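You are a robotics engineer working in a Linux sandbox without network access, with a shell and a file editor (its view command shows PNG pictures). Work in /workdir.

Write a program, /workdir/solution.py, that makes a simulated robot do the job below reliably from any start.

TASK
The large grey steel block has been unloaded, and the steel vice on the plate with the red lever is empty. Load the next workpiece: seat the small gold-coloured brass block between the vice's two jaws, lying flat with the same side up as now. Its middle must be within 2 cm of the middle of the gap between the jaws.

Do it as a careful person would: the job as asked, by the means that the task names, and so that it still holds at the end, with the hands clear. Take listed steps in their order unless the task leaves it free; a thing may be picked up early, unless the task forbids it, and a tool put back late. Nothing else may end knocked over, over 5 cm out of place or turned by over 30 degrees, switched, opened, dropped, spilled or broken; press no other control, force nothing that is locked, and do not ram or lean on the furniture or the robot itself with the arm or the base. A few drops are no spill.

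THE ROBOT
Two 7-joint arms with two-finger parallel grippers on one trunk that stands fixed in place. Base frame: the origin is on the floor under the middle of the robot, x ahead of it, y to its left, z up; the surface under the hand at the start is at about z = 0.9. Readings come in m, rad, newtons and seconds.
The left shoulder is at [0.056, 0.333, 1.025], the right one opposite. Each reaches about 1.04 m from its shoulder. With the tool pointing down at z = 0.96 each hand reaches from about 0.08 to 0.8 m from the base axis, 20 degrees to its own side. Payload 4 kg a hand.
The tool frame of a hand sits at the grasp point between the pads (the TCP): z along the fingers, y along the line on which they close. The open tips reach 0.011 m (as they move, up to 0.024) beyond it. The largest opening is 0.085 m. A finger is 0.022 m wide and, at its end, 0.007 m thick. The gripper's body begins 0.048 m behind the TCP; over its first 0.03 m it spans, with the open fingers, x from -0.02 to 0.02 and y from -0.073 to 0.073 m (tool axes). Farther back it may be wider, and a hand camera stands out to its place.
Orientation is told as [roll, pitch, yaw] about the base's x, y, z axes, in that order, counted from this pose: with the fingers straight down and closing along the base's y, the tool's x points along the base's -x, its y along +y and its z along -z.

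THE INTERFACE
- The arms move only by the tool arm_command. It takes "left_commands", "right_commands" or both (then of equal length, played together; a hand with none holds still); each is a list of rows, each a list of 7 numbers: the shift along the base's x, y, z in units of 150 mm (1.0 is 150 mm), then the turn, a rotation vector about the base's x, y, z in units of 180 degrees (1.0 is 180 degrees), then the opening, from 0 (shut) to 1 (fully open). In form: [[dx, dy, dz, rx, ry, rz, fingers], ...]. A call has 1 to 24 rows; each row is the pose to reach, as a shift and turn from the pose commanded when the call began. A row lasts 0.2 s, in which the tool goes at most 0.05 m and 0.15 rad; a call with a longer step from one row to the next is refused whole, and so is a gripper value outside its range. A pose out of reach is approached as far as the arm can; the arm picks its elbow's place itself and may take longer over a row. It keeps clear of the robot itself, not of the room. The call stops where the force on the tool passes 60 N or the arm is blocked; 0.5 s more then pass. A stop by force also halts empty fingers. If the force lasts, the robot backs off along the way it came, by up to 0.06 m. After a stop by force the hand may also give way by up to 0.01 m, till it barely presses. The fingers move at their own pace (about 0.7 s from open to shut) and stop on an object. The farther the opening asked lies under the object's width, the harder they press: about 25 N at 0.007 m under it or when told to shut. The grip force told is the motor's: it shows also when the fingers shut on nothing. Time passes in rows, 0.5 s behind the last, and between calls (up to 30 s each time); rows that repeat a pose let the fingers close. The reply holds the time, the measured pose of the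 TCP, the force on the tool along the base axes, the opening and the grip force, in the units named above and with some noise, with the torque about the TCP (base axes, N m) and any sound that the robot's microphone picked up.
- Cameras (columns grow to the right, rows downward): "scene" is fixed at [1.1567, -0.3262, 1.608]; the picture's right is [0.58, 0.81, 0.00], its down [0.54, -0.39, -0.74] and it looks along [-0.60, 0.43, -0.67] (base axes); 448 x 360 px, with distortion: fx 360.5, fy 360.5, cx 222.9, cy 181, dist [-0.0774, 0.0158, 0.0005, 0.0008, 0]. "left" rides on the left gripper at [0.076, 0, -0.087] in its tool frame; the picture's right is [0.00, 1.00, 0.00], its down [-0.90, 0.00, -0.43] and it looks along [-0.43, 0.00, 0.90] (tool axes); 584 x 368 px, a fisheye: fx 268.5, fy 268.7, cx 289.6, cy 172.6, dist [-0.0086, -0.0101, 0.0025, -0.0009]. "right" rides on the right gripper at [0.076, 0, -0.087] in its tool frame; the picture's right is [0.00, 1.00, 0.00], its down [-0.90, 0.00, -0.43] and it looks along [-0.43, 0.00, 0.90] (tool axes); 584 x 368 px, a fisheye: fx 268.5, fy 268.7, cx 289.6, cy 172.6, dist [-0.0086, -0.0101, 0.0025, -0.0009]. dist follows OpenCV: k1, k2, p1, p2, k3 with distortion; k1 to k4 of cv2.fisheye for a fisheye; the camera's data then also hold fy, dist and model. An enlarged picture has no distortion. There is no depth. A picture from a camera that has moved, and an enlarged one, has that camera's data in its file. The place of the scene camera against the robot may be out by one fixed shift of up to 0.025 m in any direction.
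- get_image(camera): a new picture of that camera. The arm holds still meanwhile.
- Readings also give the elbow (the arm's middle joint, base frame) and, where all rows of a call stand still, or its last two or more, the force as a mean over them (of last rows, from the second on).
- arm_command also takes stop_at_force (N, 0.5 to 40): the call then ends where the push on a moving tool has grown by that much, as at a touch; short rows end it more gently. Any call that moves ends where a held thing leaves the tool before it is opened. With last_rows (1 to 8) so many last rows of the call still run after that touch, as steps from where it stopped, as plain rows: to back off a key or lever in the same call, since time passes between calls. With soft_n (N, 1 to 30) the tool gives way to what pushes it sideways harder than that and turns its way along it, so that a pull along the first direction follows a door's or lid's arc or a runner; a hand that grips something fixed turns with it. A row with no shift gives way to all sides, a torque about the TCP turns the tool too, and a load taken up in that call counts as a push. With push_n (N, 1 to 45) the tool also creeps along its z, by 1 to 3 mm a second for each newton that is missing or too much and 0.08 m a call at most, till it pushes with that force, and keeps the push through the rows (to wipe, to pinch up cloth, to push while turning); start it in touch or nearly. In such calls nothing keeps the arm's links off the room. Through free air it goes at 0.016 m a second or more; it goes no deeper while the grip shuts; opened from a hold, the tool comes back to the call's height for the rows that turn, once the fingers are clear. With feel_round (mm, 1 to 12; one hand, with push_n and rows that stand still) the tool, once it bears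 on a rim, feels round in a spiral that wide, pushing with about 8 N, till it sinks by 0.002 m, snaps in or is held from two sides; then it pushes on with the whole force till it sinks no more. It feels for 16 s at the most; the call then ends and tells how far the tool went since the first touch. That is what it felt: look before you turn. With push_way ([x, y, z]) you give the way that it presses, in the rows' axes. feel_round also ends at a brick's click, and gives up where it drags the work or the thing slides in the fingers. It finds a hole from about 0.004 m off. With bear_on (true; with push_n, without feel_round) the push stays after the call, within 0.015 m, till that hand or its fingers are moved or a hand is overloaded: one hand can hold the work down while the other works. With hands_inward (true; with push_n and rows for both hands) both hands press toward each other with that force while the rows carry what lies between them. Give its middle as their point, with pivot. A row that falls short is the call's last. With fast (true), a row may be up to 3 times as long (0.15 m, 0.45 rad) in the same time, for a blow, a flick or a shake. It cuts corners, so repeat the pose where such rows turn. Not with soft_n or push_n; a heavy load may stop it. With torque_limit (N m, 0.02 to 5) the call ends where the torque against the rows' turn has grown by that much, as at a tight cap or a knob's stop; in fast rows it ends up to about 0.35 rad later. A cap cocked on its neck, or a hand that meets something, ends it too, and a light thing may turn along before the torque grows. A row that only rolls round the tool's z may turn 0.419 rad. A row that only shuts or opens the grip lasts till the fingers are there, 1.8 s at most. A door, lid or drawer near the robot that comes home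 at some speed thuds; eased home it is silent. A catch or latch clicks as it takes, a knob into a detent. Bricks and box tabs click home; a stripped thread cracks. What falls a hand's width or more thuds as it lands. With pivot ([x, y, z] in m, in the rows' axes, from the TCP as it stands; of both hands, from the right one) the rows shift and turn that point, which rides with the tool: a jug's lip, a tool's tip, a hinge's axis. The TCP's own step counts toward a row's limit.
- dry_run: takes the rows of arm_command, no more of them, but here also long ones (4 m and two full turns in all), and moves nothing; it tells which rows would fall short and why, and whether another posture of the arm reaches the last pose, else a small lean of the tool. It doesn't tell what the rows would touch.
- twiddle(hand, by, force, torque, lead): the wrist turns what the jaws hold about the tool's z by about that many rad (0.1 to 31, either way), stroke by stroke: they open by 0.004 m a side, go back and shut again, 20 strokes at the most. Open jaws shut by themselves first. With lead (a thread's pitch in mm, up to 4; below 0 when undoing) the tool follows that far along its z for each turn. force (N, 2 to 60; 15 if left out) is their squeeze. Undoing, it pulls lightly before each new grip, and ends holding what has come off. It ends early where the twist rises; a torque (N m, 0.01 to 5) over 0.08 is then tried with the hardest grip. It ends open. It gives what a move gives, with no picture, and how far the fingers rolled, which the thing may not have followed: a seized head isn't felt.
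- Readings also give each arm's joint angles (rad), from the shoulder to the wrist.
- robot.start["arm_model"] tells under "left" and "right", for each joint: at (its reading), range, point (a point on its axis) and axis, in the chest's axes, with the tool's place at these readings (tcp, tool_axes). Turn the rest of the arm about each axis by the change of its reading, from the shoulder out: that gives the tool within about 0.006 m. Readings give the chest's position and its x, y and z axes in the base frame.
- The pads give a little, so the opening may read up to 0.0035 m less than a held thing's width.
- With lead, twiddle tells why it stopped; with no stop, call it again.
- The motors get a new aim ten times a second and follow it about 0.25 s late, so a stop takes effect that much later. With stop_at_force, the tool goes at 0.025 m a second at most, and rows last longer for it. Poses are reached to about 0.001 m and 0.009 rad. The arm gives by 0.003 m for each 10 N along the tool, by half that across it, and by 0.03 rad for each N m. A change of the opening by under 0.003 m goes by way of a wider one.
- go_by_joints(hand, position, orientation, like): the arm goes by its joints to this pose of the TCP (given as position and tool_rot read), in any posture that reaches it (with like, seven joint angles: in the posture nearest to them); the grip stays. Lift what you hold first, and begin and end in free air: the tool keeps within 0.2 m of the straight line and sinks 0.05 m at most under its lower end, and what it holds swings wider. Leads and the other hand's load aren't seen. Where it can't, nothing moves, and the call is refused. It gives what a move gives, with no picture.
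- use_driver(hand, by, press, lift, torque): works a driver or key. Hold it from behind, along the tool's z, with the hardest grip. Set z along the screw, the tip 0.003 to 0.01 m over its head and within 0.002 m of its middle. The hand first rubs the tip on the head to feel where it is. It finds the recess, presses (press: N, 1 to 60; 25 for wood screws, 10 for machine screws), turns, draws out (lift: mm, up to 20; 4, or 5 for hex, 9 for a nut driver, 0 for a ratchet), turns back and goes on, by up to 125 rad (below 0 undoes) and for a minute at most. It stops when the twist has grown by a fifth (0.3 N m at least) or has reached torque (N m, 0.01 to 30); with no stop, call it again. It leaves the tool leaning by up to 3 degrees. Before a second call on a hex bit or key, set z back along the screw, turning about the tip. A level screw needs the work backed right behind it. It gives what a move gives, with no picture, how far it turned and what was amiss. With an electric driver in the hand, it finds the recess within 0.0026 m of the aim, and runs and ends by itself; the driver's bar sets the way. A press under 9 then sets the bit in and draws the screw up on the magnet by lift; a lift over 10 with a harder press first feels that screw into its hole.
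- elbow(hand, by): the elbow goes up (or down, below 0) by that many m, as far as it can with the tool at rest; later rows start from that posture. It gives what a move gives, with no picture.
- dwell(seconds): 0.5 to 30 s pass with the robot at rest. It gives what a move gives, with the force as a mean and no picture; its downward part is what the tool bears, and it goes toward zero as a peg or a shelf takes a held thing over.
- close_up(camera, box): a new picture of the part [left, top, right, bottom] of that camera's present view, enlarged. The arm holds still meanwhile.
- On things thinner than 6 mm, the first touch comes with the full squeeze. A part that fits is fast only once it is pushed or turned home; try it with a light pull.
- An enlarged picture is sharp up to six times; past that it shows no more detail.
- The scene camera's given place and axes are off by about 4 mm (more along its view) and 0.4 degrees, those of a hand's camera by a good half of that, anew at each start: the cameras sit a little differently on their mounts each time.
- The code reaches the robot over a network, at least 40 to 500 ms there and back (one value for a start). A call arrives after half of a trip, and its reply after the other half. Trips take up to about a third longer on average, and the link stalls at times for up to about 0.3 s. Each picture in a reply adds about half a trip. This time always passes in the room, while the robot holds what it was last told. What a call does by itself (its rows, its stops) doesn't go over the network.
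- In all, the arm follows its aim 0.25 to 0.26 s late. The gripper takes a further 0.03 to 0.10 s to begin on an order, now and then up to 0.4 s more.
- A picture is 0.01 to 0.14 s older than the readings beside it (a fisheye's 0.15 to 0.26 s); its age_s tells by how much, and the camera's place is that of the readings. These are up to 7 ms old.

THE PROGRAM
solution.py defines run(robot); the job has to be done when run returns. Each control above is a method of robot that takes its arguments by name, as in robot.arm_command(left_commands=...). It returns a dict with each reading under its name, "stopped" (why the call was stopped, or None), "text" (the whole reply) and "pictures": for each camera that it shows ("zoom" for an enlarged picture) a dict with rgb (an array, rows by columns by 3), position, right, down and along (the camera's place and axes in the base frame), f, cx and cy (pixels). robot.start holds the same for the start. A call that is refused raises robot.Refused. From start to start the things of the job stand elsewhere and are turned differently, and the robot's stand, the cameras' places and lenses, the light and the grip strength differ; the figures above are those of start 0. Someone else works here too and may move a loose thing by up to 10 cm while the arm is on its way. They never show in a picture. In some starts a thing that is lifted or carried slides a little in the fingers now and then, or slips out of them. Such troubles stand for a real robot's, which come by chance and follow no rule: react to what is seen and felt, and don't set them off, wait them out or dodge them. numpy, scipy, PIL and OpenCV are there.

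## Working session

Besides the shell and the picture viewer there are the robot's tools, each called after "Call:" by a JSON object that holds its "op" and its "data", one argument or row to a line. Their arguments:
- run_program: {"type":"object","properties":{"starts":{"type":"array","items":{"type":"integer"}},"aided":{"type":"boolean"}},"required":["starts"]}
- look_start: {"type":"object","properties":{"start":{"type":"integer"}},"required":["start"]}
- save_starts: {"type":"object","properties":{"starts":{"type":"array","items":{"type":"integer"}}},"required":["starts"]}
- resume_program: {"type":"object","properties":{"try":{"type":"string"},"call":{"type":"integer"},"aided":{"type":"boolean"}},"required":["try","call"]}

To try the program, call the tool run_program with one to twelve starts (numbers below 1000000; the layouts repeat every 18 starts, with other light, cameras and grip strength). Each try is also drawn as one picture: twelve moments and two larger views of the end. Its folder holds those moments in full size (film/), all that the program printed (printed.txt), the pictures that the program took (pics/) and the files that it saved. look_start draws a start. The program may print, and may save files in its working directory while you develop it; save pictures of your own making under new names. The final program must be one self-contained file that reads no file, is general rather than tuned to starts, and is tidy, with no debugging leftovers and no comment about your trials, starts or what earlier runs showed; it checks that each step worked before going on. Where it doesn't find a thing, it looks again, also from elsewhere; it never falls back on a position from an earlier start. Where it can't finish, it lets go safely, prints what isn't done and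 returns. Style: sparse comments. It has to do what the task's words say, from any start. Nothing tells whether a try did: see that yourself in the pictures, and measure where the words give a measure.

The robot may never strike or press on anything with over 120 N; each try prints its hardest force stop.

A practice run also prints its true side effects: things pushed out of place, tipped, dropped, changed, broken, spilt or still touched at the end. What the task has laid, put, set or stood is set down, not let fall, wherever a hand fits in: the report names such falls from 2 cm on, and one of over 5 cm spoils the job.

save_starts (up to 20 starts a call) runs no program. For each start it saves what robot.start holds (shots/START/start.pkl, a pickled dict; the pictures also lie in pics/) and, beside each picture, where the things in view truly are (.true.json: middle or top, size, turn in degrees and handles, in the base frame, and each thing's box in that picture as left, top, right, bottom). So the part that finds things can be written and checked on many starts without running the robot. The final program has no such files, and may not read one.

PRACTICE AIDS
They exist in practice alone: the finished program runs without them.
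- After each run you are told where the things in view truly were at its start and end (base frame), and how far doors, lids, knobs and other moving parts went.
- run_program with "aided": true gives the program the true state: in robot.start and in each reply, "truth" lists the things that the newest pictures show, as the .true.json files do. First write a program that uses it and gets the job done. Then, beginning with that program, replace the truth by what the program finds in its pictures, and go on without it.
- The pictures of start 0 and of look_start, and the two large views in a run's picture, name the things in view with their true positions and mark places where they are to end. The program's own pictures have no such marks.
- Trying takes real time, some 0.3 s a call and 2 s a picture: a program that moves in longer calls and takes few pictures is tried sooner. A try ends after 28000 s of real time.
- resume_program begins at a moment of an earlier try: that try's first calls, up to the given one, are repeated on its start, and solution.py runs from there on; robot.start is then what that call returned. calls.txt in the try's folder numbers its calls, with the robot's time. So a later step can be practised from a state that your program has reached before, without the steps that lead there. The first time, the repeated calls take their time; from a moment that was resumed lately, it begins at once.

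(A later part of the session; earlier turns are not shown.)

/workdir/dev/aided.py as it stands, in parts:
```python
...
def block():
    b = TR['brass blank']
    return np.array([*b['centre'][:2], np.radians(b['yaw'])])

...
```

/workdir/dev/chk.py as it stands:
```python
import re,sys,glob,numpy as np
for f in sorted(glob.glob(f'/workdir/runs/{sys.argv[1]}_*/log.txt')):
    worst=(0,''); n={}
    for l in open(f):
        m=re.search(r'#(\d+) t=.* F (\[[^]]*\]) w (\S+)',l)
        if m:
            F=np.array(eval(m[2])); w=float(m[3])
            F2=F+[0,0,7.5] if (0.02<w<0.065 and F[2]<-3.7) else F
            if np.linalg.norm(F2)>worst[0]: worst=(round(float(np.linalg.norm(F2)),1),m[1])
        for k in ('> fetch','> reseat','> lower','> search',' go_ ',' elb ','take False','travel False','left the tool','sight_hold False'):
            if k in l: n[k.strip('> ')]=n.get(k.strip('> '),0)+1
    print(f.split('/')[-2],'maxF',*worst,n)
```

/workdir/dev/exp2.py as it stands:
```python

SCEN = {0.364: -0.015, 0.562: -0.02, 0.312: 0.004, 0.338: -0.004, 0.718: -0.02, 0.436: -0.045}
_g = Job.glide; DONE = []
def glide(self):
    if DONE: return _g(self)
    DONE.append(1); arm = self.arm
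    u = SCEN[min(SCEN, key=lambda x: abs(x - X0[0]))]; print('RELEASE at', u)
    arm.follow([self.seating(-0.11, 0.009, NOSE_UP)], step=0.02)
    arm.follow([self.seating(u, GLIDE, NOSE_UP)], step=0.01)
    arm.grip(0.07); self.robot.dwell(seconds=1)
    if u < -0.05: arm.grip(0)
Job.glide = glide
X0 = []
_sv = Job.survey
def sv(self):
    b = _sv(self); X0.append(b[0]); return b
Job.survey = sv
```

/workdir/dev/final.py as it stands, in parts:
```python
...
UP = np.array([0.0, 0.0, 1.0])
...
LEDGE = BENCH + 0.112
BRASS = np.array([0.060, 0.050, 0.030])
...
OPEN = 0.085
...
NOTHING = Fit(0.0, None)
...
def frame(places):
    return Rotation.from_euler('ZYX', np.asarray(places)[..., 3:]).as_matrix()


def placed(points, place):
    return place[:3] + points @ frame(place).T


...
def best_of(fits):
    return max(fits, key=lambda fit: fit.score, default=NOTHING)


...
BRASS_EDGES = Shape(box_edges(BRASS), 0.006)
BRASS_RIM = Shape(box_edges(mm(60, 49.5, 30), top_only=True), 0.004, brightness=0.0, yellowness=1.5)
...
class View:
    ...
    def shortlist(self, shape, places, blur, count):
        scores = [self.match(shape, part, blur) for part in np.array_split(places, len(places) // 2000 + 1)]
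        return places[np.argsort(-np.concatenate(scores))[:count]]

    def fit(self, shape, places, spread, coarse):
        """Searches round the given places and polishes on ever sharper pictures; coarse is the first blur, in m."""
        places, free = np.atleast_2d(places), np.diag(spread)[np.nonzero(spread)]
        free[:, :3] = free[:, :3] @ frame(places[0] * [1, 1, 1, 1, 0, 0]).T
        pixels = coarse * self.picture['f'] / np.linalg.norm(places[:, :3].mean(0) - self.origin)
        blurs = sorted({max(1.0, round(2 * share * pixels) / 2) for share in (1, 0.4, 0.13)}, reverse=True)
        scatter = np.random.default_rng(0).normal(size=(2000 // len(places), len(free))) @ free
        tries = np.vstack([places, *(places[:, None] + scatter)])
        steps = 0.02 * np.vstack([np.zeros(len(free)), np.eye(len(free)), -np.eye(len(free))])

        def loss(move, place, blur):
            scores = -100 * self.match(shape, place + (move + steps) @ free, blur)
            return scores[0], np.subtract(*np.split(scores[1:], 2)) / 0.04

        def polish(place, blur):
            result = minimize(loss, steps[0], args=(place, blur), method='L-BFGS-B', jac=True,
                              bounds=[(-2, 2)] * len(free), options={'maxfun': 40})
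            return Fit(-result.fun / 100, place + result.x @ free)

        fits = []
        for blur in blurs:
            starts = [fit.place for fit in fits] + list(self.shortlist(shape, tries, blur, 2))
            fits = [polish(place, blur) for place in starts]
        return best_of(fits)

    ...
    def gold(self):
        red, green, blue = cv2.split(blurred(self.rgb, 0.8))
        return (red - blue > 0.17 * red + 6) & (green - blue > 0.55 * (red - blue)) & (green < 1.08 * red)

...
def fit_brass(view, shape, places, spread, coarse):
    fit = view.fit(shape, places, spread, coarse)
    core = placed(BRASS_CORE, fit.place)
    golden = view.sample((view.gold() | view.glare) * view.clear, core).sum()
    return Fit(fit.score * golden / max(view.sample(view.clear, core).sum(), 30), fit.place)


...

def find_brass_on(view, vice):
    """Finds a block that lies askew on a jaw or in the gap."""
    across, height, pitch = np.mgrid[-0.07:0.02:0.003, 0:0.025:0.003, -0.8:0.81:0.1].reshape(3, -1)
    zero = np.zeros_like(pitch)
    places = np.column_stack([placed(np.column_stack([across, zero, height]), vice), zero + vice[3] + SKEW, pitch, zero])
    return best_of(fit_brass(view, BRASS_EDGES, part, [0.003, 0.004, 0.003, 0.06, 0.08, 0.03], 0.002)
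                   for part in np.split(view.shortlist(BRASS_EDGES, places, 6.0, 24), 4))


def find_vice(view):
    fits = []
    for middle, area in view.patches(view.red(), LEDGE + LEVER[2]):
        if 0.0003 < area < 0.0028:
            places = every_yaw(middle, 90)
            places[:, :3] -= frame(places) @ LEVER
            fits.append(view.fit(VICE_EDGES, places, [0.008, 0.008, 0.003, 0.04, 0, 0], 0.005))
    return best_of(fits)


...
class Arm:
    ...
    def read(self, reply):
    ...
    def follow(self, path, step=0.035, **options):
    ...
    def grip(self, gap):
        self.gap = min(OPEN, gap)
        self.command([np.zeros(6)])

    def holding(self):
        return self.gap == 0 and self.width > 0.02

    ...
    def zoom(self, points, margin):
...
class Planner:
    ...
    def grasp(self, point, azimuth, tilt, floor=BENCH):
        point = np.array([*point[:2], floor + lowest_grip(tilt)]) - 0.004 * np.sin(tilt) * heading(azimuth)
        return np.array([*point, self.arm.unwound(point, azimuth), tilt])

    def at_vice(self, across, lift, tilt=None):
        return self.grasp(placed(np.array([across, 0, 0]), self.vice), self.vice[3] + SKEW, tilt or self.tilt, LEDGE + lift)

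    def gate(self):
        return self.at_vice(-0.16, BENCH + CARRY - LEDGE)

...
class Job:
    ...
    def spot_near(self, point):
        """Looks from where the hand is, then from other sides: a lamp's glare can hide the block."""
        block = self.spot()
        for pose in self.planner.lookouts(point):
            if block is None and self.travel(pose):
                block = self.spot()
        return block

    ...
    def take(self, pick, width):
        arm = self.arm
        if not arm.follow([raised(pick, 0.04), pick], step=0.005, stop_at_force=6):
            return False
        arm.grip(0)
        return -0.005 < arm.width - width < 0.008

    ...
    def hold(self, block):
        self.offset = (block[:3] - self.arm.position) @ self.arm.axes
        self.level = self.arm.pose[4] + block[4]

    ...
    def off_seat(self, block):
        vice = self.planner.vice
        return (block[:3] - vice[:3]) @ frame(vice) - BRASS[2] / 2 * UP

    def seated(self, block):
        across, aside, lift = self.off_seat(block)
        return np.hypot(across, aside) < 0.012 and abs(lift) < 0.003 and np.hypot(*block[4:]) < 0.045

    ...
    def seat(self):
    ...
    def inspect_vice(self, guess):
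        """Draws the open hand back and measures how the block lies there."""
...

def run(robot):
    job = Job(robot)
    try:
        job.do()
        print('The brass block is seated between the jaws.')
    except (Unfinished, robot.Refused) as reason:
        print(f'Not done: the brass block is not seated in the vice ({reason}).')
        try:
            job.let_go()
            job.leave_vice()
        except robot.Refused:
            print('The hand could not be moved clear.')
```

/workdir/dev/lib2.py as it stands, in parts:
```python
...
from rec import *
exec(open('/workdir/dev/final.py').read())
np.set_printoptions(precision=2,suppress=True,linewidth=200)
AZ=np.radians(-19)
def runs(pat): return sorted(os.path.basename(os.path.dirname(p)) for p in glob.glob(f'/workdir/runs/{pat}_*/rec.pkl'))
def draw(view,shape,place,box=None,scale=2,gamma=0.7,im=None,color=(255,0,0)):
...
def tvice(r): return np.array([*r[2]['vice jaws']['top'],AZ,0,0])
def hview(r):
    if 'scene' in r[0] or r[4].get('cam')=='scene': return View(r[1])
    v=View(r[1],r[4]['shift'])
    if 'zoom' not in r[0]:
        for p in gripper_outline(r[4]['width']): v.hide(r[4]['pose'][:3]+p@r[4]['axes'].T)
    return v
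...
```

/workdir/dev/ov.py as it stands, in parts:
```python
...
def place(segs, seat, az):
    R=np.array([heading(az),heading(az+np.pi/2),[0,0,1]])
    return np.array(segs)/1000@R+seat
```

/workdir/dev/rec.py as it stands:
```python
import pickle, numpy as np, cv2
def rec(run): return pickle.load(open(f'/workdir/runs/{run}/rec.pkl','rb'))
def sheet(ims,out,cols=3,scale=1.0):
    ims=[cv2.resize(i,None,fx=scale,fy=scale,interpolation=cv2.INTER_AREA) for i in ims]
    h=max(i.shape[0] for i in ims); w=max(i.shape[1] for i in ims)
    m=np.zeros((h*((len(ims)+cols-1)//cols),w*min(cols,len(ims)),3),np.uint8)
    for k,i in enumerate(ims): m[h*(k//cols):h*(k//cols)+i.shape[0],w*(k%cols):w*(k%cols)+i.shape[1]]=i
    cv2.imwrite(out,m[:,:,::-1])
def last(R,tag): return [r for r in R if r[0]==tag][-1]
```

```bash
cd /workdir/dev; cat > t25.py <<'EOF'
from lib2 import *
ims=[]
for run in ('019_start49','019_start51'):
    for r in rec(run):
        if 'inspect_vice' in r[4]['where'] and 'zoom' in r[0]:
            print(run,r[0],r[2]['brass blank']); ims.append(draw(hview(r),None,None,scale=0.6))
sheet(ims,'/tmp/m.png',4)
EOF
python t25.py; grep -E "find_brass_on|fit_brass 0.[4-9]" /workdir/runs/019_start49/log.txt | tail -12;  grep -E "PIC|take|lower|sight_hold |reseat" /workdir/runs/019_start52/log.txt | awk '/reseat/{f=1} f' | head -30 | cut -c1-150
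```

```text
019_start49 42_zoom {'name': 'brass blank', 'centre': [0.945, -0.002, 1.011], 'size': [0.06, 0.05, 0.03], 'yaw': -171.0, 'tilt': 53, 'foot_top_z': [0.972, 1.05]}
019_start49 44_zoom {'name': 'brass blank', 'centre': [0.945, -0.002, 1.011], 'size': [0.06, 0.05, 0.03], 'yaw': -171.0, 'tilt': 53, 'foot_top_z': [0.972, 1.05]}
019_start51 41_zoom {'name': 'brass blank', 'centre': [0.895, -0.006, 1.012], 'size': [0.06, 0.05, 0.03], 'yaw': 19.0, 'tilt': 62, 'foot_top_z': [0.971, 1.053]}
019_start51 43_zoom {'name': 'brass blank', 'centre': [0.895, -0.006, 1.012], 'size': [0.06, 0.05, 0.03], 'yaw': 19.0, 'tilt': 62, 'foot_top_z': [0.971, 1.053]}
  = fit_brass 0.63 [0.5638 0.0803 0.9142 1.1963 0.     0.    ]
  = fit_brass 0.57 [0.5611 0.0802 0.9126 1.1112 0.     0.    ]
    = fit_brass 0.64 [0.5635 0.0779 0.9144 1.1938 0.     0.    ]
    = fit_brass 0.45 [0.577  0.0731 0.9264 2.7665 1.5708 0.    ]
      = fit_brass 0.65 [0.6626 0.054  0.9143 0.1771 0.     0.    ]
    = fit_brass 0.66 [0.6644 0.0551 0.9136 0.1795 0.     0.    ]
      = fit_brass 0.77 [0.6626 0.0548 0.916  0.1906 0.0115 0.    ]
        = fit_brass 0.78 [ 0.7998  0.0507  1.0396 -0.2907 -0.0288  0.    ]
          = find_brass_on 0.34 [ 0.9401  0.0016  1.0133  5.9475 -0.6614  0.0185]
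          = find_brass_on 0.3 [ 0.9585 -0.0015  1.0143  5.9601 -0.7768 -0.0005]
            = fit_brass 0.44 [ 0.9982 -0.0225  0.9142  2.7666  0.      0.    ]
            = fit_brass 0.45 [ 0.9994 -0.0286  0.9204  1.1184  0.      1.5708]
> reseat [0.8911 0.0051 1.0152 5.9555 0.7109 0.0046]
  > take [ 0.8788  0.0093  1.0297 -0.3277  0.9948] 0.05
  < take True 
      #60 PIC zoom [0.878, 0.009, 1.028] 161.0 47
    < sight_hold False off [-24.1241   1.5814   2.3768] pitch 46.01 level 103.2
        #66 PIC left [0.744, 0.061, 0.93] 57.0 90
< reseat [0.7436 0.06   0.9301 2.6491 1.5708 0.    ] 
    #68 PIC left [0.744, 0.061, 0.93] 57.0 90
  > take [ 0.7423  0.0613  0.9367 -0.5005  0.4189] 0.05
  < take True 
      #76 PIC left [0.557, 0.07, 0.93] 154.0 90
    #78 PIC left [0.557, 0.07, 0.93] 154.0 90
  > take [ 0.5553  0.0821  0.9326 -1.3754  1.0821] 0.05
  < take True 
      #87 PIC left [0.555, 0.087, 0.915] -79.0 180
    #89 PIC left [0.555, 0.087, 0.915] -79.0 180
  > take [ 0.5551  0.0877  0.9258 -1.376   0.2094] 0.05
  < take True 
      #97 PIC left [0.6, -0.066, 0.915] -33.0 180
    #99 PIC left [0.6, -0.066, 0.915] -33.0 180
  > take [ 0.5972 -0.0635  0.9237 -0.5809  0.9948] 0.05
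  < take True 
      #102 PIC zoom [0.6, -0.066, 0.915] -34.0 180
    < sight_hold True off [-261.9407 -160.3967 -112.0481] pitch 0.42 level 57.7
        #106 PIC left [0.6, -0.066, 0.915] -34.0 180
    #108 PIC left [0.6, -0.066, 0.915] -34.0 180
  > take [ 0.5994 -0.0658  0.9258 -0.5868  0.2094] 0.05
  < take True 
      #116 PIC left [0.557, 0.065, 0.915] -79.0 180
    #118 PIC left [0.557, 0.065, 0.915] -79.0 180
```

View /tmp/m.png

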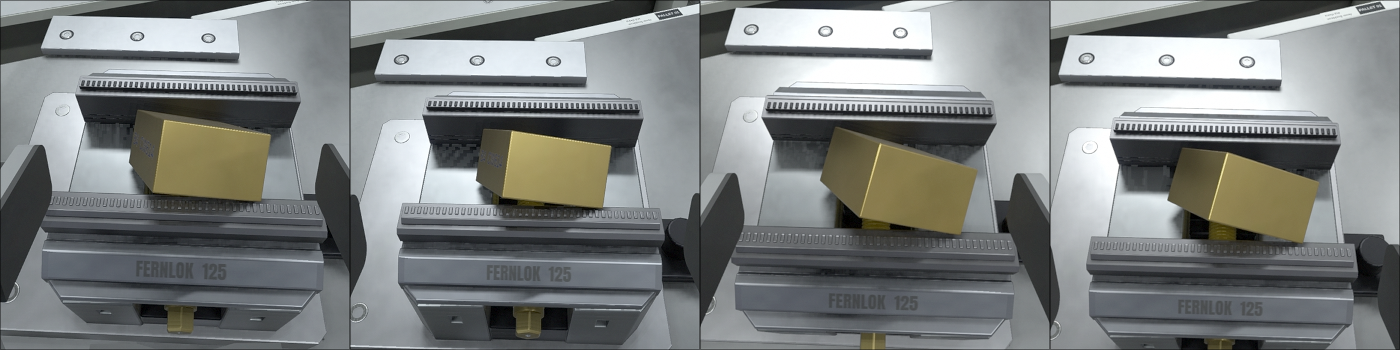

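```bash
cd /workdir/dev; python - <<'EOF'
s=open('final.py').read()
a=s.index("def find_brass_on("); b=s.index("def find_vice(")
s=s[:a]+'''def find_brass_on(view, vice):
    """Finds a block that lies anyhow on a jaw or in the gap."""
    patches = [(area, middle) for middle, area in view.patches(view.gold(), LEDGE + 0.02)
               if area > 0.001 and np.linalg.norm(middle - vice[:3]) < 0.08]
    if not patches:
        return NOTHING
    middle = max(patches, key=lambda patch: patch[0])[1]
    scatter = np.random.default_rng(0).normal(size=(40000, 6)) * [0.006, 0.006, 0.008, 0.3, 0.7, 0.3]
    places = view.shortlist(BRASS_EDGES, scatter + [*middle[:2], LEDGE + 0.008, vice[3], 0, 0], 10.0, 12)
    return best_of(fit_brass(view, BRASS_EDGES, place, [0.004] * 3 + [0.12] * 3, 0.003) for place in places)


'''+s[b:]
open('final.py','w').write(s)
EOF
cat > t25.py <<'EOF'
from lib2 import *
from multiprocessing import Pool
def job(a):
    run,i=a; r=rec(run)[i]; v=hview(r); t=time.time(); V=tvice(r); f=find_brass_on(v,V); b=r[2]['brass blank']
    msg=(run,r[0],'%.2f %.1fs'%(f.score,time.time()-t),b['tilt'],*(((f.place[:3]-b['centre'])*1000,np.degrees(f.place[3:]-[AZ,0,0]),'tilt %.0f'%np.degrees(np.arccos(frame(f.place)[2,2]))) if f.place is not None else ()),'true z',b['centre'][2],'brass blank' in r[3])
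    return msg,draw(v,BRASS_EDGES,f.place,scale=0.5)
if __name__=='__main__':
    A=[(run,i) for run in runs('01[89]') for i,r in enumerate(rec(run)) if 'inspect_vice' in r[4]['where'] and 'zoom' in r[0]]
    cv2.setNumThreads(1)
    with Pool(2) as p: out=p.map(job,A)
    for m,_ in out: print(*m)
    sheet([o[1] for o in out],'/tmp/m.png',6,0.8)
EOF
export OMP_NUM_THREADS=1 OPENBLAS_NUM_THREADS=1; python t25.py
```

```text
018_start44 40_zoom 0.78 6.7s 41 [-0.65 -1.15 -0.73] [-0.09 41.55  0.09] tilt 42 true z 1.016 True
018_start44 42_zoom 0.79 6.3s 41 [-0.31 -1.31 -1.01] [-0.01 41.56  0.41] tilt 42 true z 1.016 True
018_start44 72_zoom 0.71 6.6s 0 [ -6.81  -0.05 -15.12] [-2.38 73.78 -3.81] tilt 74 true z 1.027 True
018_start48 41_zoom 0.30 6.5s 180 [161.8  101.79 111.57] [  0.1  -34.64   8.15] tilt 35 true z 0.915 True
018_start48 43_zoom 0.19 6.4s 180 [149.65 105.23 112.31] [ 7.39 50.68  5.62] tilt 51 true z 0.915 True
018_start48 111_zoom 0.72 6.6s 0 [ 0.17  0.47 -2.04] [ 2.19 -0.77  0.37] tilt 1 true z 1.027 True
018_start49 42_zoom 0.00 0.0s 0 true z 0.915 True
018_start49 44_zoom 0.00 0.0s 0 true z 0.915 True
018_start49 79_zoom 0.72 6.6s 0 [ -1.06   2.62 -14.17] [12.79 68.99  9.71] tilt 69 true z 1.027 True
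018_start50 41_zoom 0.16 6.9s 0 [ 285.73 -142.06  121.25] [ 1.54 50.77  1.68] tilt 51 true z 0.915 True
018_start50 43_zoom 0.16 6.8s 0 [ 277.83 -136.7   129.39] [10.05 46.99  9.69] tilt 48 true z 0.915 True
018_start50 77_zoom 0.71 6.7s 0 [ 0.89  2.09 -1.81] [ 2.43 -0.98  0.92] tilt 1 true z 1.027 True
018_start51 40_zoom 0.75 6.5s 0 [-1.64 -0.14 -0.98] [ 1.26 -0.03  0.  ] tilt 0 true z 1.03 True
018_start51 42_zoom 0.77 6.3s 0 [-1.26  0.14 -0.86] [1.27 0.01 0.27] tilt 0 true z 1.03 True
018_start51 59_zoom 0.70 6.4s 0 [ -9.41   3.55 -14.85] [10.54 76.36  9.22] tilt 77 true z 1.027 True
018_start52 59_zoom 0.77 6.5s 37 [-0.32 -0.35 -1.17] [ 0.22 36.59  0.28] tilt 37 true z 1.015 True
018_start52 61_zoom 0.77 6.0s 37 [ 0.13 -0.53 -0.7 ] [ 0.19 37.68  0.26] tilt 38 true z 1.015 True
019_start44 41_zoom 0.20 6.4s 0 [ 106.12 -190.06  129.51] [ 6.54 49.28  5.52] tilt 50 true z 0.915 True
019_start44 43_zoom 0.22 6.3s 0 [ 108.46 -184.24   97.53] [ 5.01 59.13  4.76] tilt 59 true z 0.915 True
019_start44 75_zoom 0.71 6.5s 0 [ -6.     0.88 -15.42] [   8.42 -106.41   -7.22] tilt 106 true z 1.027 True
019_start48 41_zoom 0.80 6.2s 35 [ 1.39  0.14 -0.62] [ 0.06 32.51  0.11] tilt 33 true z 1.014 True
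019_start48 43_zoom 0.80 6.3s 35 [ 1.27 -0.15 -0.38] [ 0.04 35.    0.12] tilt 35 true z 1.014 True
019_start48 76_zoom 0.71 6.2s 0 [ -6.19   0.43 -18.41] [-7.87 75.01 -9.43] tilt 75 true z 1.027 True
019_start49 42_zoom 0.72 6.1s 53 [-7.   -5.56 -5.25] [12.31 64.96 16.29] tilt 66 true z 1.011 True
019_start49 44_zoom 0.78 6.1s 53 [  3.71 -15.65 -11.67] [-14.6   51.43  -3.83] tilt 52 true z 1.011 True
019_start50 48_zoom 0.66 6.5s 39 [ 0.25  1.82 -0.31] [  0.17 -42.13  -1.73] tilt 42 true z 1.016 True
019_start50 50_zoom 0.76 6.1s 39 [ 0.94  2.42 -1.43] [ -0.45 -38.7    0.68] tilt 39 true z 1.016 True
019_start50 80_zoom 0.71 6.3s 0 [ 0.05  1.36 -1.51] [ 2.1  -1.    0.68] tilt 1 true z 1.027 True
019_start51 41_zoom 0.64 6.5s 62 [-7.47 -1.56  8.19] [ 5.76 62.03 20.52] tilt 64 true z 1.012 True
019_start51 43_zoom 0.71 6.4s 62 [-3.22 -7.9  -2.48] [ 1.18 56.76 16.1 ] tilt 58 true z 1.012 True
019_start52 53_zoom 0.77 6.2s 40 [-0.18  0.2  -1.02] [ 0.18 39.75  0.32] tilt 40 true z 1.016 True
019_start52 55_zoom 0.77 6.0s 40 [ 0.2   0.06 -0.84] [ 0.22 40.81  0.23] tilt 41 true z 1.016 True
019_start52 178_zoom 0.71 6.1s 0 [-0.6  -0.24 -1.76] [ 1.85 -0.3   0.2 ] tilt 0 true z 1.027 True
```

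```bash
cd /workdir/dev; python - <<'EOF'
s=open('final.py').read()
def rep(a,b):
    global s
    assert s.count(a)==1,(s.count(a),a)
    s=s.replace(a,b)
a=s.index("        fits = []\n        for across, lift in ((-0.03, 0.04)"); b=s.index("def run(robot)")
s=s[:a]+'''        views, fits = [], []
        for across, lift in ((-0.03, 0.04), (-0.07, 0.07)):
            arm.follow([planner.at_vice(across + min(0, self.off_seat(guess)[0]), lift)], step=0.02)
            views.append(arm.zoom(placed(BRASS_EDGES.points, guess), 50))
            fits.append(fit_brass(views[-1], BRASS_RIM, guess, [0.006, 0.003, 0.006, 0.03, 0.25, 0.02], 0.002))
            if fits[-1].score > 0.55 and self.seated(fits[-1].place):
                return fits[-1].place
        best = best_of(fits)
        if best.score < 0.6:
            best = best_of(find_brass_on(view, planner.vice) for view in views)
        return best.place if best.score > 0.5 else self.spot_near(planner.gate()[:3])

    def reseat(self, block):
        """Takes hold of a block that lies askew on the vice, and draws it out toward its higher end."""
        arm, planner = self.arm, self.planner
        along, sideways, _ = frame(block).T
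        slope = -np.clip(block[4], -0.8, 0.8) * along
        floor = LEDGE + max(self.off_seat(block)[2], -0.006)
        pick = planner.grasp(block[:3] + 0.018 * slope, np.arctan2(-sideways[0], sideways[1]), planner.tilt, floor)
        arm.gap = OPEN
        self.take(pick, BRASS[1])
        if not arm.holding():
            arm.grip(OPEN)
            return self.inspect_vice(block)
        self.hold(block)
        arm.follow([arm.pose + [*(0.05 * slope + 0.008 * UP), 0, 0]], step=0.005)
        return self.seat()


'''+s[b:]
open('final.py','w').write(s)
EOF
sed -i 's/^SCEN = .*/SCEN = {0.364: -0.006, 0.562: -0.02, 0.312: -0.012, 0.338: -0.004, 0.574: -0.005, 0.436: -0.025}/' exp2.py
cat final.py wrap.py exp2.py > ../solution.py
```

```text
(no output)
```

Call:
{"op": "run_program", "data": {
  "starts": [49,51,37,48],
  "aided": true
}}

```text
start 49: the program ran to its end; ended at 221 s after 88 calls; force stops 0; side effects: none; picture: runs/020_start49/film.png
truly, at the start (base frame, m): brass blank middle [0.562, 0.078, 0.915], turned -112.0 degrees; vice jaws top [0.95, 0.0, 1.012], turned -109.0 degrees; large grey steel block middle [0.38, 0.3, 0.983], turned -90.0 degrees; red T-handle vice wrench middle [0.599, -0.108, 0.912], turned -85.0 degrees; swarf curl middle [0.57, -0.227, 0.909], turned -99.0 degrees; swarf tin middle [0.59, -0.227, 0.925], turned -90.0 degrees
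truly, at the end (base frame, m): brass blank middle [0.95, 0.0, 1.027], turned 163.0 degrees; vice jaws top [0.95, 0.0, 1.012], turned -109.0 degrees; front vice jaw middle [0.909, 0.014, 0.996], slid to 0.0004 (shut -0.012, open 0.022); brass vice spindle middle [0.947, 0.001, 0.969], turned to -64.9 degrees (shut -3960.0, open 2160.0); steel centring vice middle [0.95, 0.0, 0.945], turned -109.0 degrees; back vice jaw middle [0.99, -0.014, 0.996], slid to 0.0004 (shut -0.012, open 0.022); red plate lock lever middle [0.881, -0.126, 0.923], turned to 0.0 degrees (shut 0.0, open 60.0); red T-handle vice wrench middle [0.599, -0.108, 0.912], turned -85.0 degrees; swarf curl middle [0.61, -0.23, 0.909], turned -81.0 degrees; swarf tin middle [0.59, -0.227, 0.925], turned -90.0 degrees; swarf curl middle [0.597, -0.227, 0.909], turned -87.0 degrees; swarf curl middle [0.57, -0.227, 0.909], turned -99.0 degrees; blue shop rag middle [0.622, 0.368, 0.901]; aluminium blank middle [0.76, -0.347, 0.92], turned -86.0 degrees
truly, parts that move: front vice jaw slides from -12 (shut) to 22 (open) mm: 0.4 at the start, 0.4 to 0.4 on the way, 0.4 at the end; brass vice spindle turns from -3960 (shut) to 2160 (open) degrees: -65 at the start, -65 to -64.5 on the way, -64.9 at the end; red plate lock lever turns from 0 (shut) to 60 (open) degrees: 0 at the start, 0 to 0 on the way, 0 at the end; back vice jaw slides from -12 (shut) to 22 (open) mm: 0.4 at the start, 0.4 to 0.4 on the way, 0.4 at the end
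RELEASE at -0.02
INSPECT [-10.74  -9.96   1.06] [330.9  32.8   8.3]
INSPECT [ 18.91  -9.39 -14.04] [326.9  53.8   4.8]
STOP 57 ['reseat'] stopped in row 14 (left hand): the arm was blocked; the commanded pose is now the measured
LIKENESS 0.50
INSPECT [-0.14  0.1   0.48] [-16.1   0.4  -0. ]
The brass block is seated between the jaws.

start 51: the program ran to its end; ended at 180 s after 76 calls; force stops 0; side effects: none; picture: runs/020_start51/film.png
truly, at the start (base frame, m): brass blank middle [0.338, 0.127, 0.915], turned -81.0 degrees; vice jaws top [0.9, 0.0, 1.012], turned -109.0 degrees; red T-handle vice wrench middle [0.482, -0.251, 0.912], turned -85.0 degrees; large grey steel block middle [0.33, 0.3, 0.983], turned -90.0 degrees; swarf tin middle [0.473, -0.37, 0.925], turned -90.0 degrees; swarf curl middle [0.48, -0.37, 0.909], turned -87.0 degrees; swarf curl middle [0.466, -0.373, 0.909], turned -93.0 degrees; swarf curl middle [0.493, -0.373, 0.909], turned -81.0 degrees; red plate lock lever middle [0.831, -0.126, 0.923], turned to 0.0 degrees (shut 0.0, open 60.0); blue shop rag middle [0.572, 0.368, 0.901]
truly, at the end (base frame, m): brass blank middle [0.9, -0.001, 1.027], turned -17.0 degrees; vice jaws top [0.9, 0.0, 1.012], turned -109.0 degrees; front vice jaw middle [0.86, 0.014, 0.996], slid to 0.0004 (shut -0.012, open 0.022); brass vice spindle middle [0.897, 0.001, 0.969], turned to -65.0 degrees (shut -3960.0, open 2160.0); steel centring vice middle [0.9, 0.0, 0.945], turned -109.0 degrees; back vice jaw middle [0.94, -0.014, 0.996], slid to 0.0004 (shut -0.012, open 0.022); red plate lock lever middle [0.831, -0.126, 0.923], turned to 0.0 degrees (shut 0.0, open 60.0); paint brush middle [0.463, -0.56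, 0.908], turned -82.0 degrees; blue shop rag middle [0.572, 0.368, 0.901]; swarf curl middle [0.453, -0.37, 0.909], turned -99.0 degrees; swarf tin middle [0.473, -0.37, 0.925], turned -90.0 degrees; swarf curl middle [0.466, -0.373, 0.909], turned -93.0 degrees; swarf curl middle [0.48, -0.37, 0.909], turned -87.0 degrees; swarf curl middle [0.493, -0.373, 0.909], turned -81.0 degrees
truly, parts that move: red plate lock lever turns from 0 (shut) to 60 (open) degrees: 0 at the start, 0 to 0 on the way, 0 at the end; front vice jaw slides from -12 (shut) to 22 (open) mm: 0.4 at the start, 0.4 to 0.4 on the way, 0.4 at the end; brass vice spindle turns from -3960 (shut) to 2160 (open) degrees: -65 at the start, -65 to -65 on the way, -65 at the end; back vice jaw slides from -12 (shut) to 22 (open) mm: 0.4 at the start, 0.4 to 0.4 on the way, 0.4 at the end
RELEASE at -0.004
INSPECT [-10.07   1.12 -10.23] [-18.7  38.5   0.4]
LIKENESS 0.49
INSPECT [ 0.33 -0.25  0.71] [-16.7   0.6   1.2]
The brass block is seated between the jaws.

start 37: the program ran to its end; ended at 253 s after 104 calls; force stops 0; side effects: none; picture: runs/020_start37/film.png
truly, at the start (base frame, m): brass blank middle [0.574, 0.086, 0.915], turned 48.0 degrees; vice jaws top [0.95, 0.0, 1.012], turned -109.0 degrees; large grey steel block middle [0.38, 0.3, 0.983], turned -90.0 degrees; swarf tin middle [0.59, -0.187, 0.925], turned -90.0 degrees; swarf curl middle [0.583, -0.19, 0.909], turned -93.0 degrees; red T-handle vice wrench middle [0.599, -0.068, 0.912], turned -85.0 degrees; swarf curl middle [0.597, -0.187, 0.909], turned -87.0 degrees; swarf curl middle [0.61, -0.19, 0.909], turned -81.0 degrees; paint brush middle [0.58, -0.377, 0.908], turned -82.0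 degrees; blue shop rag middle [0.622, 0.368, 0.901]; aluminium blank middle [0.76, -0.307, 0.92], turned -86.0 degrees
truly, at the end (base frame, m): brass blank middle [0.951, -0.002, 1.027], turned -17.0 degrees; vice jaws top [0.95, 0.0, 1.012], turned -109.0 degrees; front vice jaw middle [0.91, 0.014, 0.996], slid to 0.0004 (shut -0.012, open 0.022); brass vice spindle middle [0.947, 0.001, 0.969], turned to -65.0 degrees (shut -3960.0, open 2160.0); steel centring vice middle [0.95, 0.0, 0.945], turned -109.0 degrees; back vice jaw middle [0.99, -0.014, 0.996], slid to 0.0004 (shut -0.012, open 0.022); red plate lock lever middle [0.881, -0.126, 0.923], turned to 0.0 degrees (shut 0.0, open 60.0); red T-handle vice wrench middle [0.599, -0.068, 0.912], turned -85.0 degrees; swarf curl middle [0.61, -0.19, 0.909], turned -81.0 degrees; swarf tin middle [0.59, -0.187, 0.925], turned -90.0 degrees; swarf curl middle [0.597, -0.187, 0.909], turned -87.0 degrees; aluminium blank middle [0.76, -0.307, 0.92], turned -86.0 degrees; blue shop rag middle [0.619, 0.372, 0.901]
truly, parts that move: front vice jaw slides from -12 (shut) to 22 (open) mm: 0.4 at the start, 0.4 to 0.4 on the way, 0.4 at the end; brass vice spindle turns from -3960 (shut) to 2160 (open) degrees: -65 at the start, -65 to -65 on the way, -65 at the end; red plate lock lever turns from 0 (shut) to 60 (open) degrees: 0 at the start, 0 to 0 on the way, 0 at the end; back vice jaw slides from -12 (shut) to 22 (open) mm: 0.4 at the start, 0.4 to 0.4 on the way, 0.4 at the end
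RELEASE at -0.005
INSPECT [ -9.16  -0.33 -10.28] [-18.9  36.9   0.2]
TEXT 50 heard: thud
STOP 50 ['let_go'] stopped in row 9 (left hand): the held thing left the tool; the commanded pose is now the 
LIKENESS 0.58
STOP 78 ['let_go'] stopped in row 8 (left hand): the held thing left the tool; the commanded pose is now the 
LIKENESS 0.51
INSPECT [ 0.59 -0.63  0.92] [-17.3   0.2   0. ]
The brass block is seated between the jaws.

start 48: the program ran to its end; ended at 182 s after 75 calls; force stops 0; side effects: none; picture: runs/020_start48/film.png
truly, at the start (base frame, m): brass blank middle [0.364, -0.083, 0.915], turned 137.0 degrees; vice jaws top [0.9, 0.0, 1.012], turned -109.0 degrees; large grey steel block middle [0.33, 0.3, 0.983], turned -90.0 degrees; red T-handle vice wrench middle [0.549, -0.17, 0.912], turned -85.0 degrees; swarf tin middle [0.54, -0.289, 0.925], turned -90.0 degrees; swarf curl middle [0.533, -0.292, 0.909], turned -93.0 degrees; blue shop rag middle [0.572, 0.368, 0.901]; paint brush middle [0.53, -0.479, 0.908], turned -82.0 degrees; aluminium blank middle [0.71, -0.409, 0.92], turned -86.0 degrees
truly, at the end (base frame, m): brass blank middle [0.899, 0.0, 1.027], turned 162.0 degrees; vice jaws top [0.9, 0.0, 1.012], turned -109.0 degrees; front vice jaw middle [0.86, 0.014, 0.996], slid to 0.0004 (shut -0.012, open 0.022); brass vice spindle middle [0.897, 0.001, 0.969], turned to -65.0 degrees (shut -3960.0, open 2160.0); steel centring vice middle [0.9, 0.0, 0.945], turned -109.0 degrees; back vice jaw middle [0.94, -0.014, 0.996], slid to 0.0004 (shut -0.012, open 0.022); red plate lock lever middle [0.831, -0.126, 0.923], turned to 0.0 degrees (shut 0.0, open 60.0); red T-handle vice wrench middle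 [0.549, -0.17, 0.912], turned -85.0 degrees; blue shop rag middle [0.572, 0.368, 0.901]; paint brush middle [0.53, -0.479, 0.908], turned -82.0 degrees; swarf curl middle [0.56, -0.292, 0.909], turned -81.0 degrees; swarf tin middle [0.54, -0.289, 0.925], turned -90.0 degrees; swarf curl middle [0.547, -0.289, 0.909], turned -87.0 degrees; swarf curl middle [0.533, -0.292, 0.909], turned -93.0 degrees
truly, parts that move: front vice jaw slides from -12 (shut) to 22 (open) mm: 0.4 at the start, 0.4 to 0.4 on the way, 0.4 at the end; brass vice spindle turns from -3960 (shut) to 2160 (open) degrees: -65 at the start, -65 to -65 on the way, -65 at the end; back vice jaw slides from -12 (shut) to 22 (open) mm: 0.4 at the start, 0.4 to 0.4 on the way, 0.4 at the end; red plate lock lever turns from 0 (shut) to 60 (open) degrees: 0 at the start, 0 to 0 on the way, 0 at the end
RELEASE at -0.006
INSPECT [-10.03   0.19 -11.63] [341.1  42.3   0.3]
LIKENESS 0.54
INSPECT [-0.54  0.46  0.36] [-17.5  -0.4   1.1]
The brass block is seated between the jaws.
```

```bash
cd /workdir/dev; python chk.py '0[12][089]'; awk '/> reseat/{f=1} f' /workdir/runs/020_start37/log.txt | grep -vE "= fit_brass|oriented|travel|> spot|> plan" | sed -E 's/q \[[^]]*\]//; s/np.float64//g; s/array//g; s/  +/ /g' | cut -c1-170 | head -100
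```

```text
018_start44 maxF 3.8 45 {'go_': 1, 'fetch': 3, 'sight_hold False': 2, 'reseat': 1, 'lower': 1}
018_start48 maxF 3.6 106 {'go_': 1, 'fetch': 7, 'sight_hold False': 1, 'elb': 1, 'lower': 1}
018_start49 maxF 3.5 56 {'go_': 2, 'fetch': 4, 'elb': 2, 'sight_hold False': 1, 'lower': 1}
018_start50 maxF 3.3 52 {'go_': 1, 'fetch': 4, 'sight_hold False': 1, 'lower': 1}
018_start51 maxF 3.2 22 {'go_': 1, 'fetch': 2, 'sight_hold False': 1, 'reseat': 1, 'elb': 1, 'lower': 1}
018_start52 maxF 10.9 22 {'go_': 1, 'fetch': 5, 'left the tool': 3, 'sight_hold False': 2, 'reseat': 1, 'search': 1}
019_start44 maxF 3.6 70 {'go_': 1, 'fetch': 4, 'sight_hold False': 1, 'lower': 1}
019_start48 maxF 3.3 51 {'go_': 1, 'fetch': 3, 'sight_hold False': 2, 'reseat': 1, 'lower': 1}
019_start49 maxF 2.7 38 {'go_': 1, 'fetch': 3, 'elb': 1, 'sight_hold False': 1}
019_start50 maxF 4.1 26 {'go_': 1, 'fetch': 4, 'take False': 1, 'sight_hold False': 2, 'reseat': 1, 'lower': 1}
019_start51 maxF 3.1 37 {'go_': 1, 'fetch': 3, 'sight_hold False': 1}
019_start52 maxF 16.4 62 {'go_': 1, 'fetch': 14, 'left the tool': 1, 'sight_hold False': 2, 'reseat': 1, 'lower': 1}
020_start37 maxF 4.5 30 {'go_': 1, 'fetch': 5, 'elb': 2, 'sight_hold False': 3, 'reseat': 1, 'left the tool': 2, 'lower': 1}
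020_start48 maxF 3.6 69 {'go_': 1, 'fetch': 3, 'sight_hold False': 2, 'reseat': 1, 'lower': 1}
020_start49 maxF 4.5 19 {'go_': 2, 'fetch': 3, 'elb': 1, 'sight_hold False': 2, 'reseat': 2, 'take False': 2, 'lower': 1}
020_start51 maxF 4.5 60 {'go_': 2, 'fetch': 3, 'sight_hold False': 2, 'reseat': 1, 'lower': 1}
> reseat [ 0.9399 -0.0021 1.0167 -0.33 0.6435 0.004 ]
 > take [ 0.9276 0.0021 1.0268 -0.3324 1.2043] 0.05
 #45 t=114.2 arm 15 [0.9169 0.0056 1.0725] [-0.016 1.201 2.794] F [-0.2, 0.4, 0.7] w 0.0852 
 #46 t=118.0 arm 15 [0.9268 0.0021 1.0275] [0.005 1.204 2.814] F [0.5, -0.2, 0.0] w 0.0852 
 #47 t=119.9 arm 1 [0.9275 0.0021 1.0275] [0.005 1.208 2.819] F [-1.4, 1.0, 0.3] w 0.0497 
 < take True 
 #48 t=123.1 arm 12 [0.9043 0.0104 1.0478] [0. 1.194 2.813] F [0.3, 0.2, -6.7] w 0.0497 
 > seat
 > sight_hold
 #49 PIC zoom [0.92, 0.005, 1.035] -19.0 36
 < sight_hold False off [-31.6063 -4.1607 8.3923] pitch 35.59 level 104.0
 > put_down
 > let_go
 #50 t=126.7 arm 9 [0.7831 0.0527 1.1015] [0.011 1.217 2.845] F [0.3, 0.2, 0.2] w 0.0 stopped in row 9 (left hand): the held thing left the tool; the commanded pose is no
 TEXT heard: thud
 #51 t=128.4 arm 1 [0.7831 0.0528 1.1019] [0.011 1.217 2.845] F [-0.5, -0.6, 0.3] w 0.0851 
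 < let_go None 
 #52 PIC left [0.703, 0.364, 0.916] -46.0 0
 < spot None 
 #53 t=132.8 arm 9 [0.6868 0.09 1.0241] [0.002 0.753 2.773] F [-0.3, 0.1, -0.5] w 0.0851 
 #54 PIC left [0.703, 0.364, 0.916] -46.0 0
 < spot None 
 #55 t=137.2 arm 9 [0.7181 0.131 1.025 ] [0. 0.745 2.274] F [0.4, -0.3, 0.6] w 0.0851 
 #56 PIC left [0.703, 0.364, 0.916] -46.0 0
 < spot None 
 #57 t=141.9 arm 13 [0.6819 0.0395 1.0254] [-0.003 0.756 -3.024] F [0.8, 0.0, -0.1] w 0.0851 
 #58 PIC left [0.703, 0.364, 0.916] -46.0 0
 < spot [0.7042 0.3621 0.9124 2.3453 0. 0. ] 
 < put_down [0.7042 0.3621 0.9124 2.3453 0. 0. ] 
 < seat [0.7042 0.3621 0.9124 2.3453 0. 0. ] 
< reseat [0.7042 0.3621 0.9124 2.3453 0. 0. ] 
> fetch [0.7042 0.3621 0.9124 2.3453 0. 0. ]
 < plan Plan(cost=(1.202406155285293), pick=([ 0.7036, 0.3627, 0.9258, -0.7963, 0.2094]), put=([ 0.6608, 0.0527, 0.9258, -0.0846, 0.2094]), width=(0.05)) 
 #59 t=148.4 arm 14 [0.7027 0.3626 0.9869] [-0.002 0.206 2.348] F [0.5, -0.3, 0.0] w 0.0742 
 #60 PIC left [0.703, 0.364, 0.916] -46.0 0
 < spot [0.7006 0.3607 0.915 2.341 0. 0. ] 
 > take [ 0.7 0.3613 0.9258 -0.8006 0.2094] 0.05
 #61 t=154.2 arm 17 [0.7014 0.3621 0.9247] [-0.002 0.206 2.341] F [-0.3, -0.7, 0.0] w 0.0742 
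 #62 t=156.1 arm 1 [0.7011 0.3623 0.9243] [0. 0.211 2.342] F [0.6, 0.5, -0.6] w 0.05 
 < take True 
 #63 t=158.0 arm 6 [0.7 0.3611 0.9435] [0.002 0.211 2.342] F [-1.1, -0.3, -7.8] w 0.05 
 #64 t=162.2 arm 17 [0.6619 0.0531 0.9441] [0. 0.208 3.049] F [0.2, -0.4, -7.2] w 0.05 
 > put_down
 > let_go
 #65 t=166.0 arm 18 [0.6614 0.0524 0.9235] [0.002 0.206 3.058] F [-1.3, -0.8, -4.3] w 0.05 stopped in row 15 (left hand): the force on the tool changed by as much as was 
 #66 t=167.2 arm 1 [0.6616 0.0523 0.9239] [0.002 0.208 3.058] F [0.7, 0.9, 0.1] w 0.075 
 #67 t=168.5 arm 3 [0.6603 0.0526 0.9822] [0.002 0.206 3.058] F [-0.2, -0.2, -0.9] w 0.075 
 < let_go None 
 #68 PIC left [0.661, 0.052, 0.915] -5.0 0
 < spot [ 0.6617 0.0483 0.914 -0.0702 0. 0. ] 
 < put_down [ 0.6617 0.0483 0.914 -0.0702 0. 0. ] 
< fetch [ 0.6617 0.0483 0.914 -0.0702 0. 0. ] 
> fetch [ 0.6617 0.0483 0.914 -0.0702 0. 0. ]
 < plan Plan(cost=(1.202406155285293), pick=([ 0.6579, 0.0485, 0.9208, -0.0702, 1.2043]), put=None, width=(0.05)) 
 #69 t=175.0 arm 13 [0.6581 0.0486 0.9826] [-0.012 1.201 3.056] F [1.2, 0.2, 0.5] w 0.075 
 #70 t=178.2 elb 0 [0.6584 0.0486 0.9822] [-0.014 1.201 3.056] F [0.3, 0.2, -0.4] w 0.075 
 #71 PIC left [0.661, 0.052, 0.915] -5.0 0
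 < spot [ 0.662 0.0483 0.9133 -0.0842 0. 0. ] 
 > take [ 0.6583 0.0486 0.9208 -0.0842 1.2043] 0.05
 #72 t=184.8 arm 17 [0.6586 0.0484 0.9202] [0.01 1.208 3.07 ] F [0.1, -0.2, 0.1] w 0.075 
 #73 t=186.7 arm 1 [0.6586 0.0482 0.9206] [0.007 1.206 3.066] F [-0.1, 2.1, 0.9] w 0.0501 
 < take True 
 > load [ 0.662 0.0483 0.9133 -0.0842 0. 0. ]
 > sight_hold
 #74 PIC zoom [0.662, 0.048, 0.915] -5.0 0
 < sight_hold True off [-287.8029 -48.3875 -111.5722] pitch 0.14 level 69.2
 > same_side_up
 = likeness 0.57742643
 < same_side_up True 
 #75 t=189.9 arm 6 [0.6585 0.0476 0.9397] [0.003 1.21 3.061] F [-0.2, 1.2, 2.5] w 0.0501 
 #76 t=193.5 arm 14 [0.7954 0.0536 1.043 ] [-0.007 1.23 2.835] F [0.0, -0.2, -7.6] w 0.0501 
 > seat
 > sight_hold
 #77 PIC zoom [0.802, 0.052, 1.018] -18.0 2
 < sight_hold False off [-156.5119 1.3606 -8.5662] pitch -1.66 level 68.8
 > put_down
 > let_go
 #78 t=196.8 arm 8 [0.7959 0.0539 0.9607] [0. 1.234 2.84 ] F [-0.3, 0.2, 0.5] w 0.0 stopped in row 8 (left hand): the held thing left the tool; the commanded pose is now 
 #79 t=199.9 arm 17 [0.7961 0.0538 0.948 ] [0.004 1.243 2.843] F [1.0, -0.3, 1.3] w 0.0 stopped in row 12 (left hand): the force on the tool changed by as much as was ask
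 #80 t=201.7 arm 1 [0.7959 0.0538 0.9476] [0.011 1.234 2.85 ] F [0.6, 0.3, -0.4] w 0.085 
 #81 t=203.0 arm 3 [0.7956 0.055 1.0092] [0.01 1.232 2.85 ] F [0.0, 0.1, -0.6] w 0.085 
 < let_go None 
 #82 PIC left [0.824, 0.045, 0.915] -27.0 0
 < spot [0.823 0.0405 0.9148 2.6712 0. 0. ] 
 < put_down [0.823 0.0405 0.9148 2.6712 0. 0. ] 
 < seat [0.823 0.0405 0.9148 2.6712 0. 0. ] 
 < load [0.823 0.0405 0.9148 2.6712 0. 0. ] 
< fetch [0.823 0.0405 0.9148 2.6712 0. 0. ] 
> fetch [0.823 0.0405 0.9148 2.6712 0. 0. ]
 < plan Plan(cost=(1.9429520412814296), pick=([ 0.8197, 0.0422, 0.9208, -0.4703, 1.2043]), put=None, width=(0.05)) 
 #83 t=208.5 arm 6 [0.8193 0.0414 0.9799] [-0.011 1.21 2.665] F [-0.4, -0.7, 0.4] w 0.0745 
 #84 PIC left [0.824, 0.045, 0.915] -27.0 0
 < spot [0.8227 0.0409 0.9147 2.6794 0. 0. ] 
 > take [ 0.8194 0.0426 0.9208 -0.4622 1.2043] 0.05
 #85 t=215.3 arm 16 [0.8207 0.0423 0.9209] [0. 1.204 2.674] F [-0.1, 0.0, 0.2] w 0.0745 
 #86 t=217.1 arm 1 [0.8205 0.0429 0.9212] [-0.003 1.204 2.674] F [1.2, 2.1, 0.2] w 0.05 
 < take True 
 > load [0.8227 0.0409 0.9147 2.6794 0. 0. ]
 > sight_hold
 #87 PIC zoom [0.823, 0.042, 0.915] -27.0 0
```

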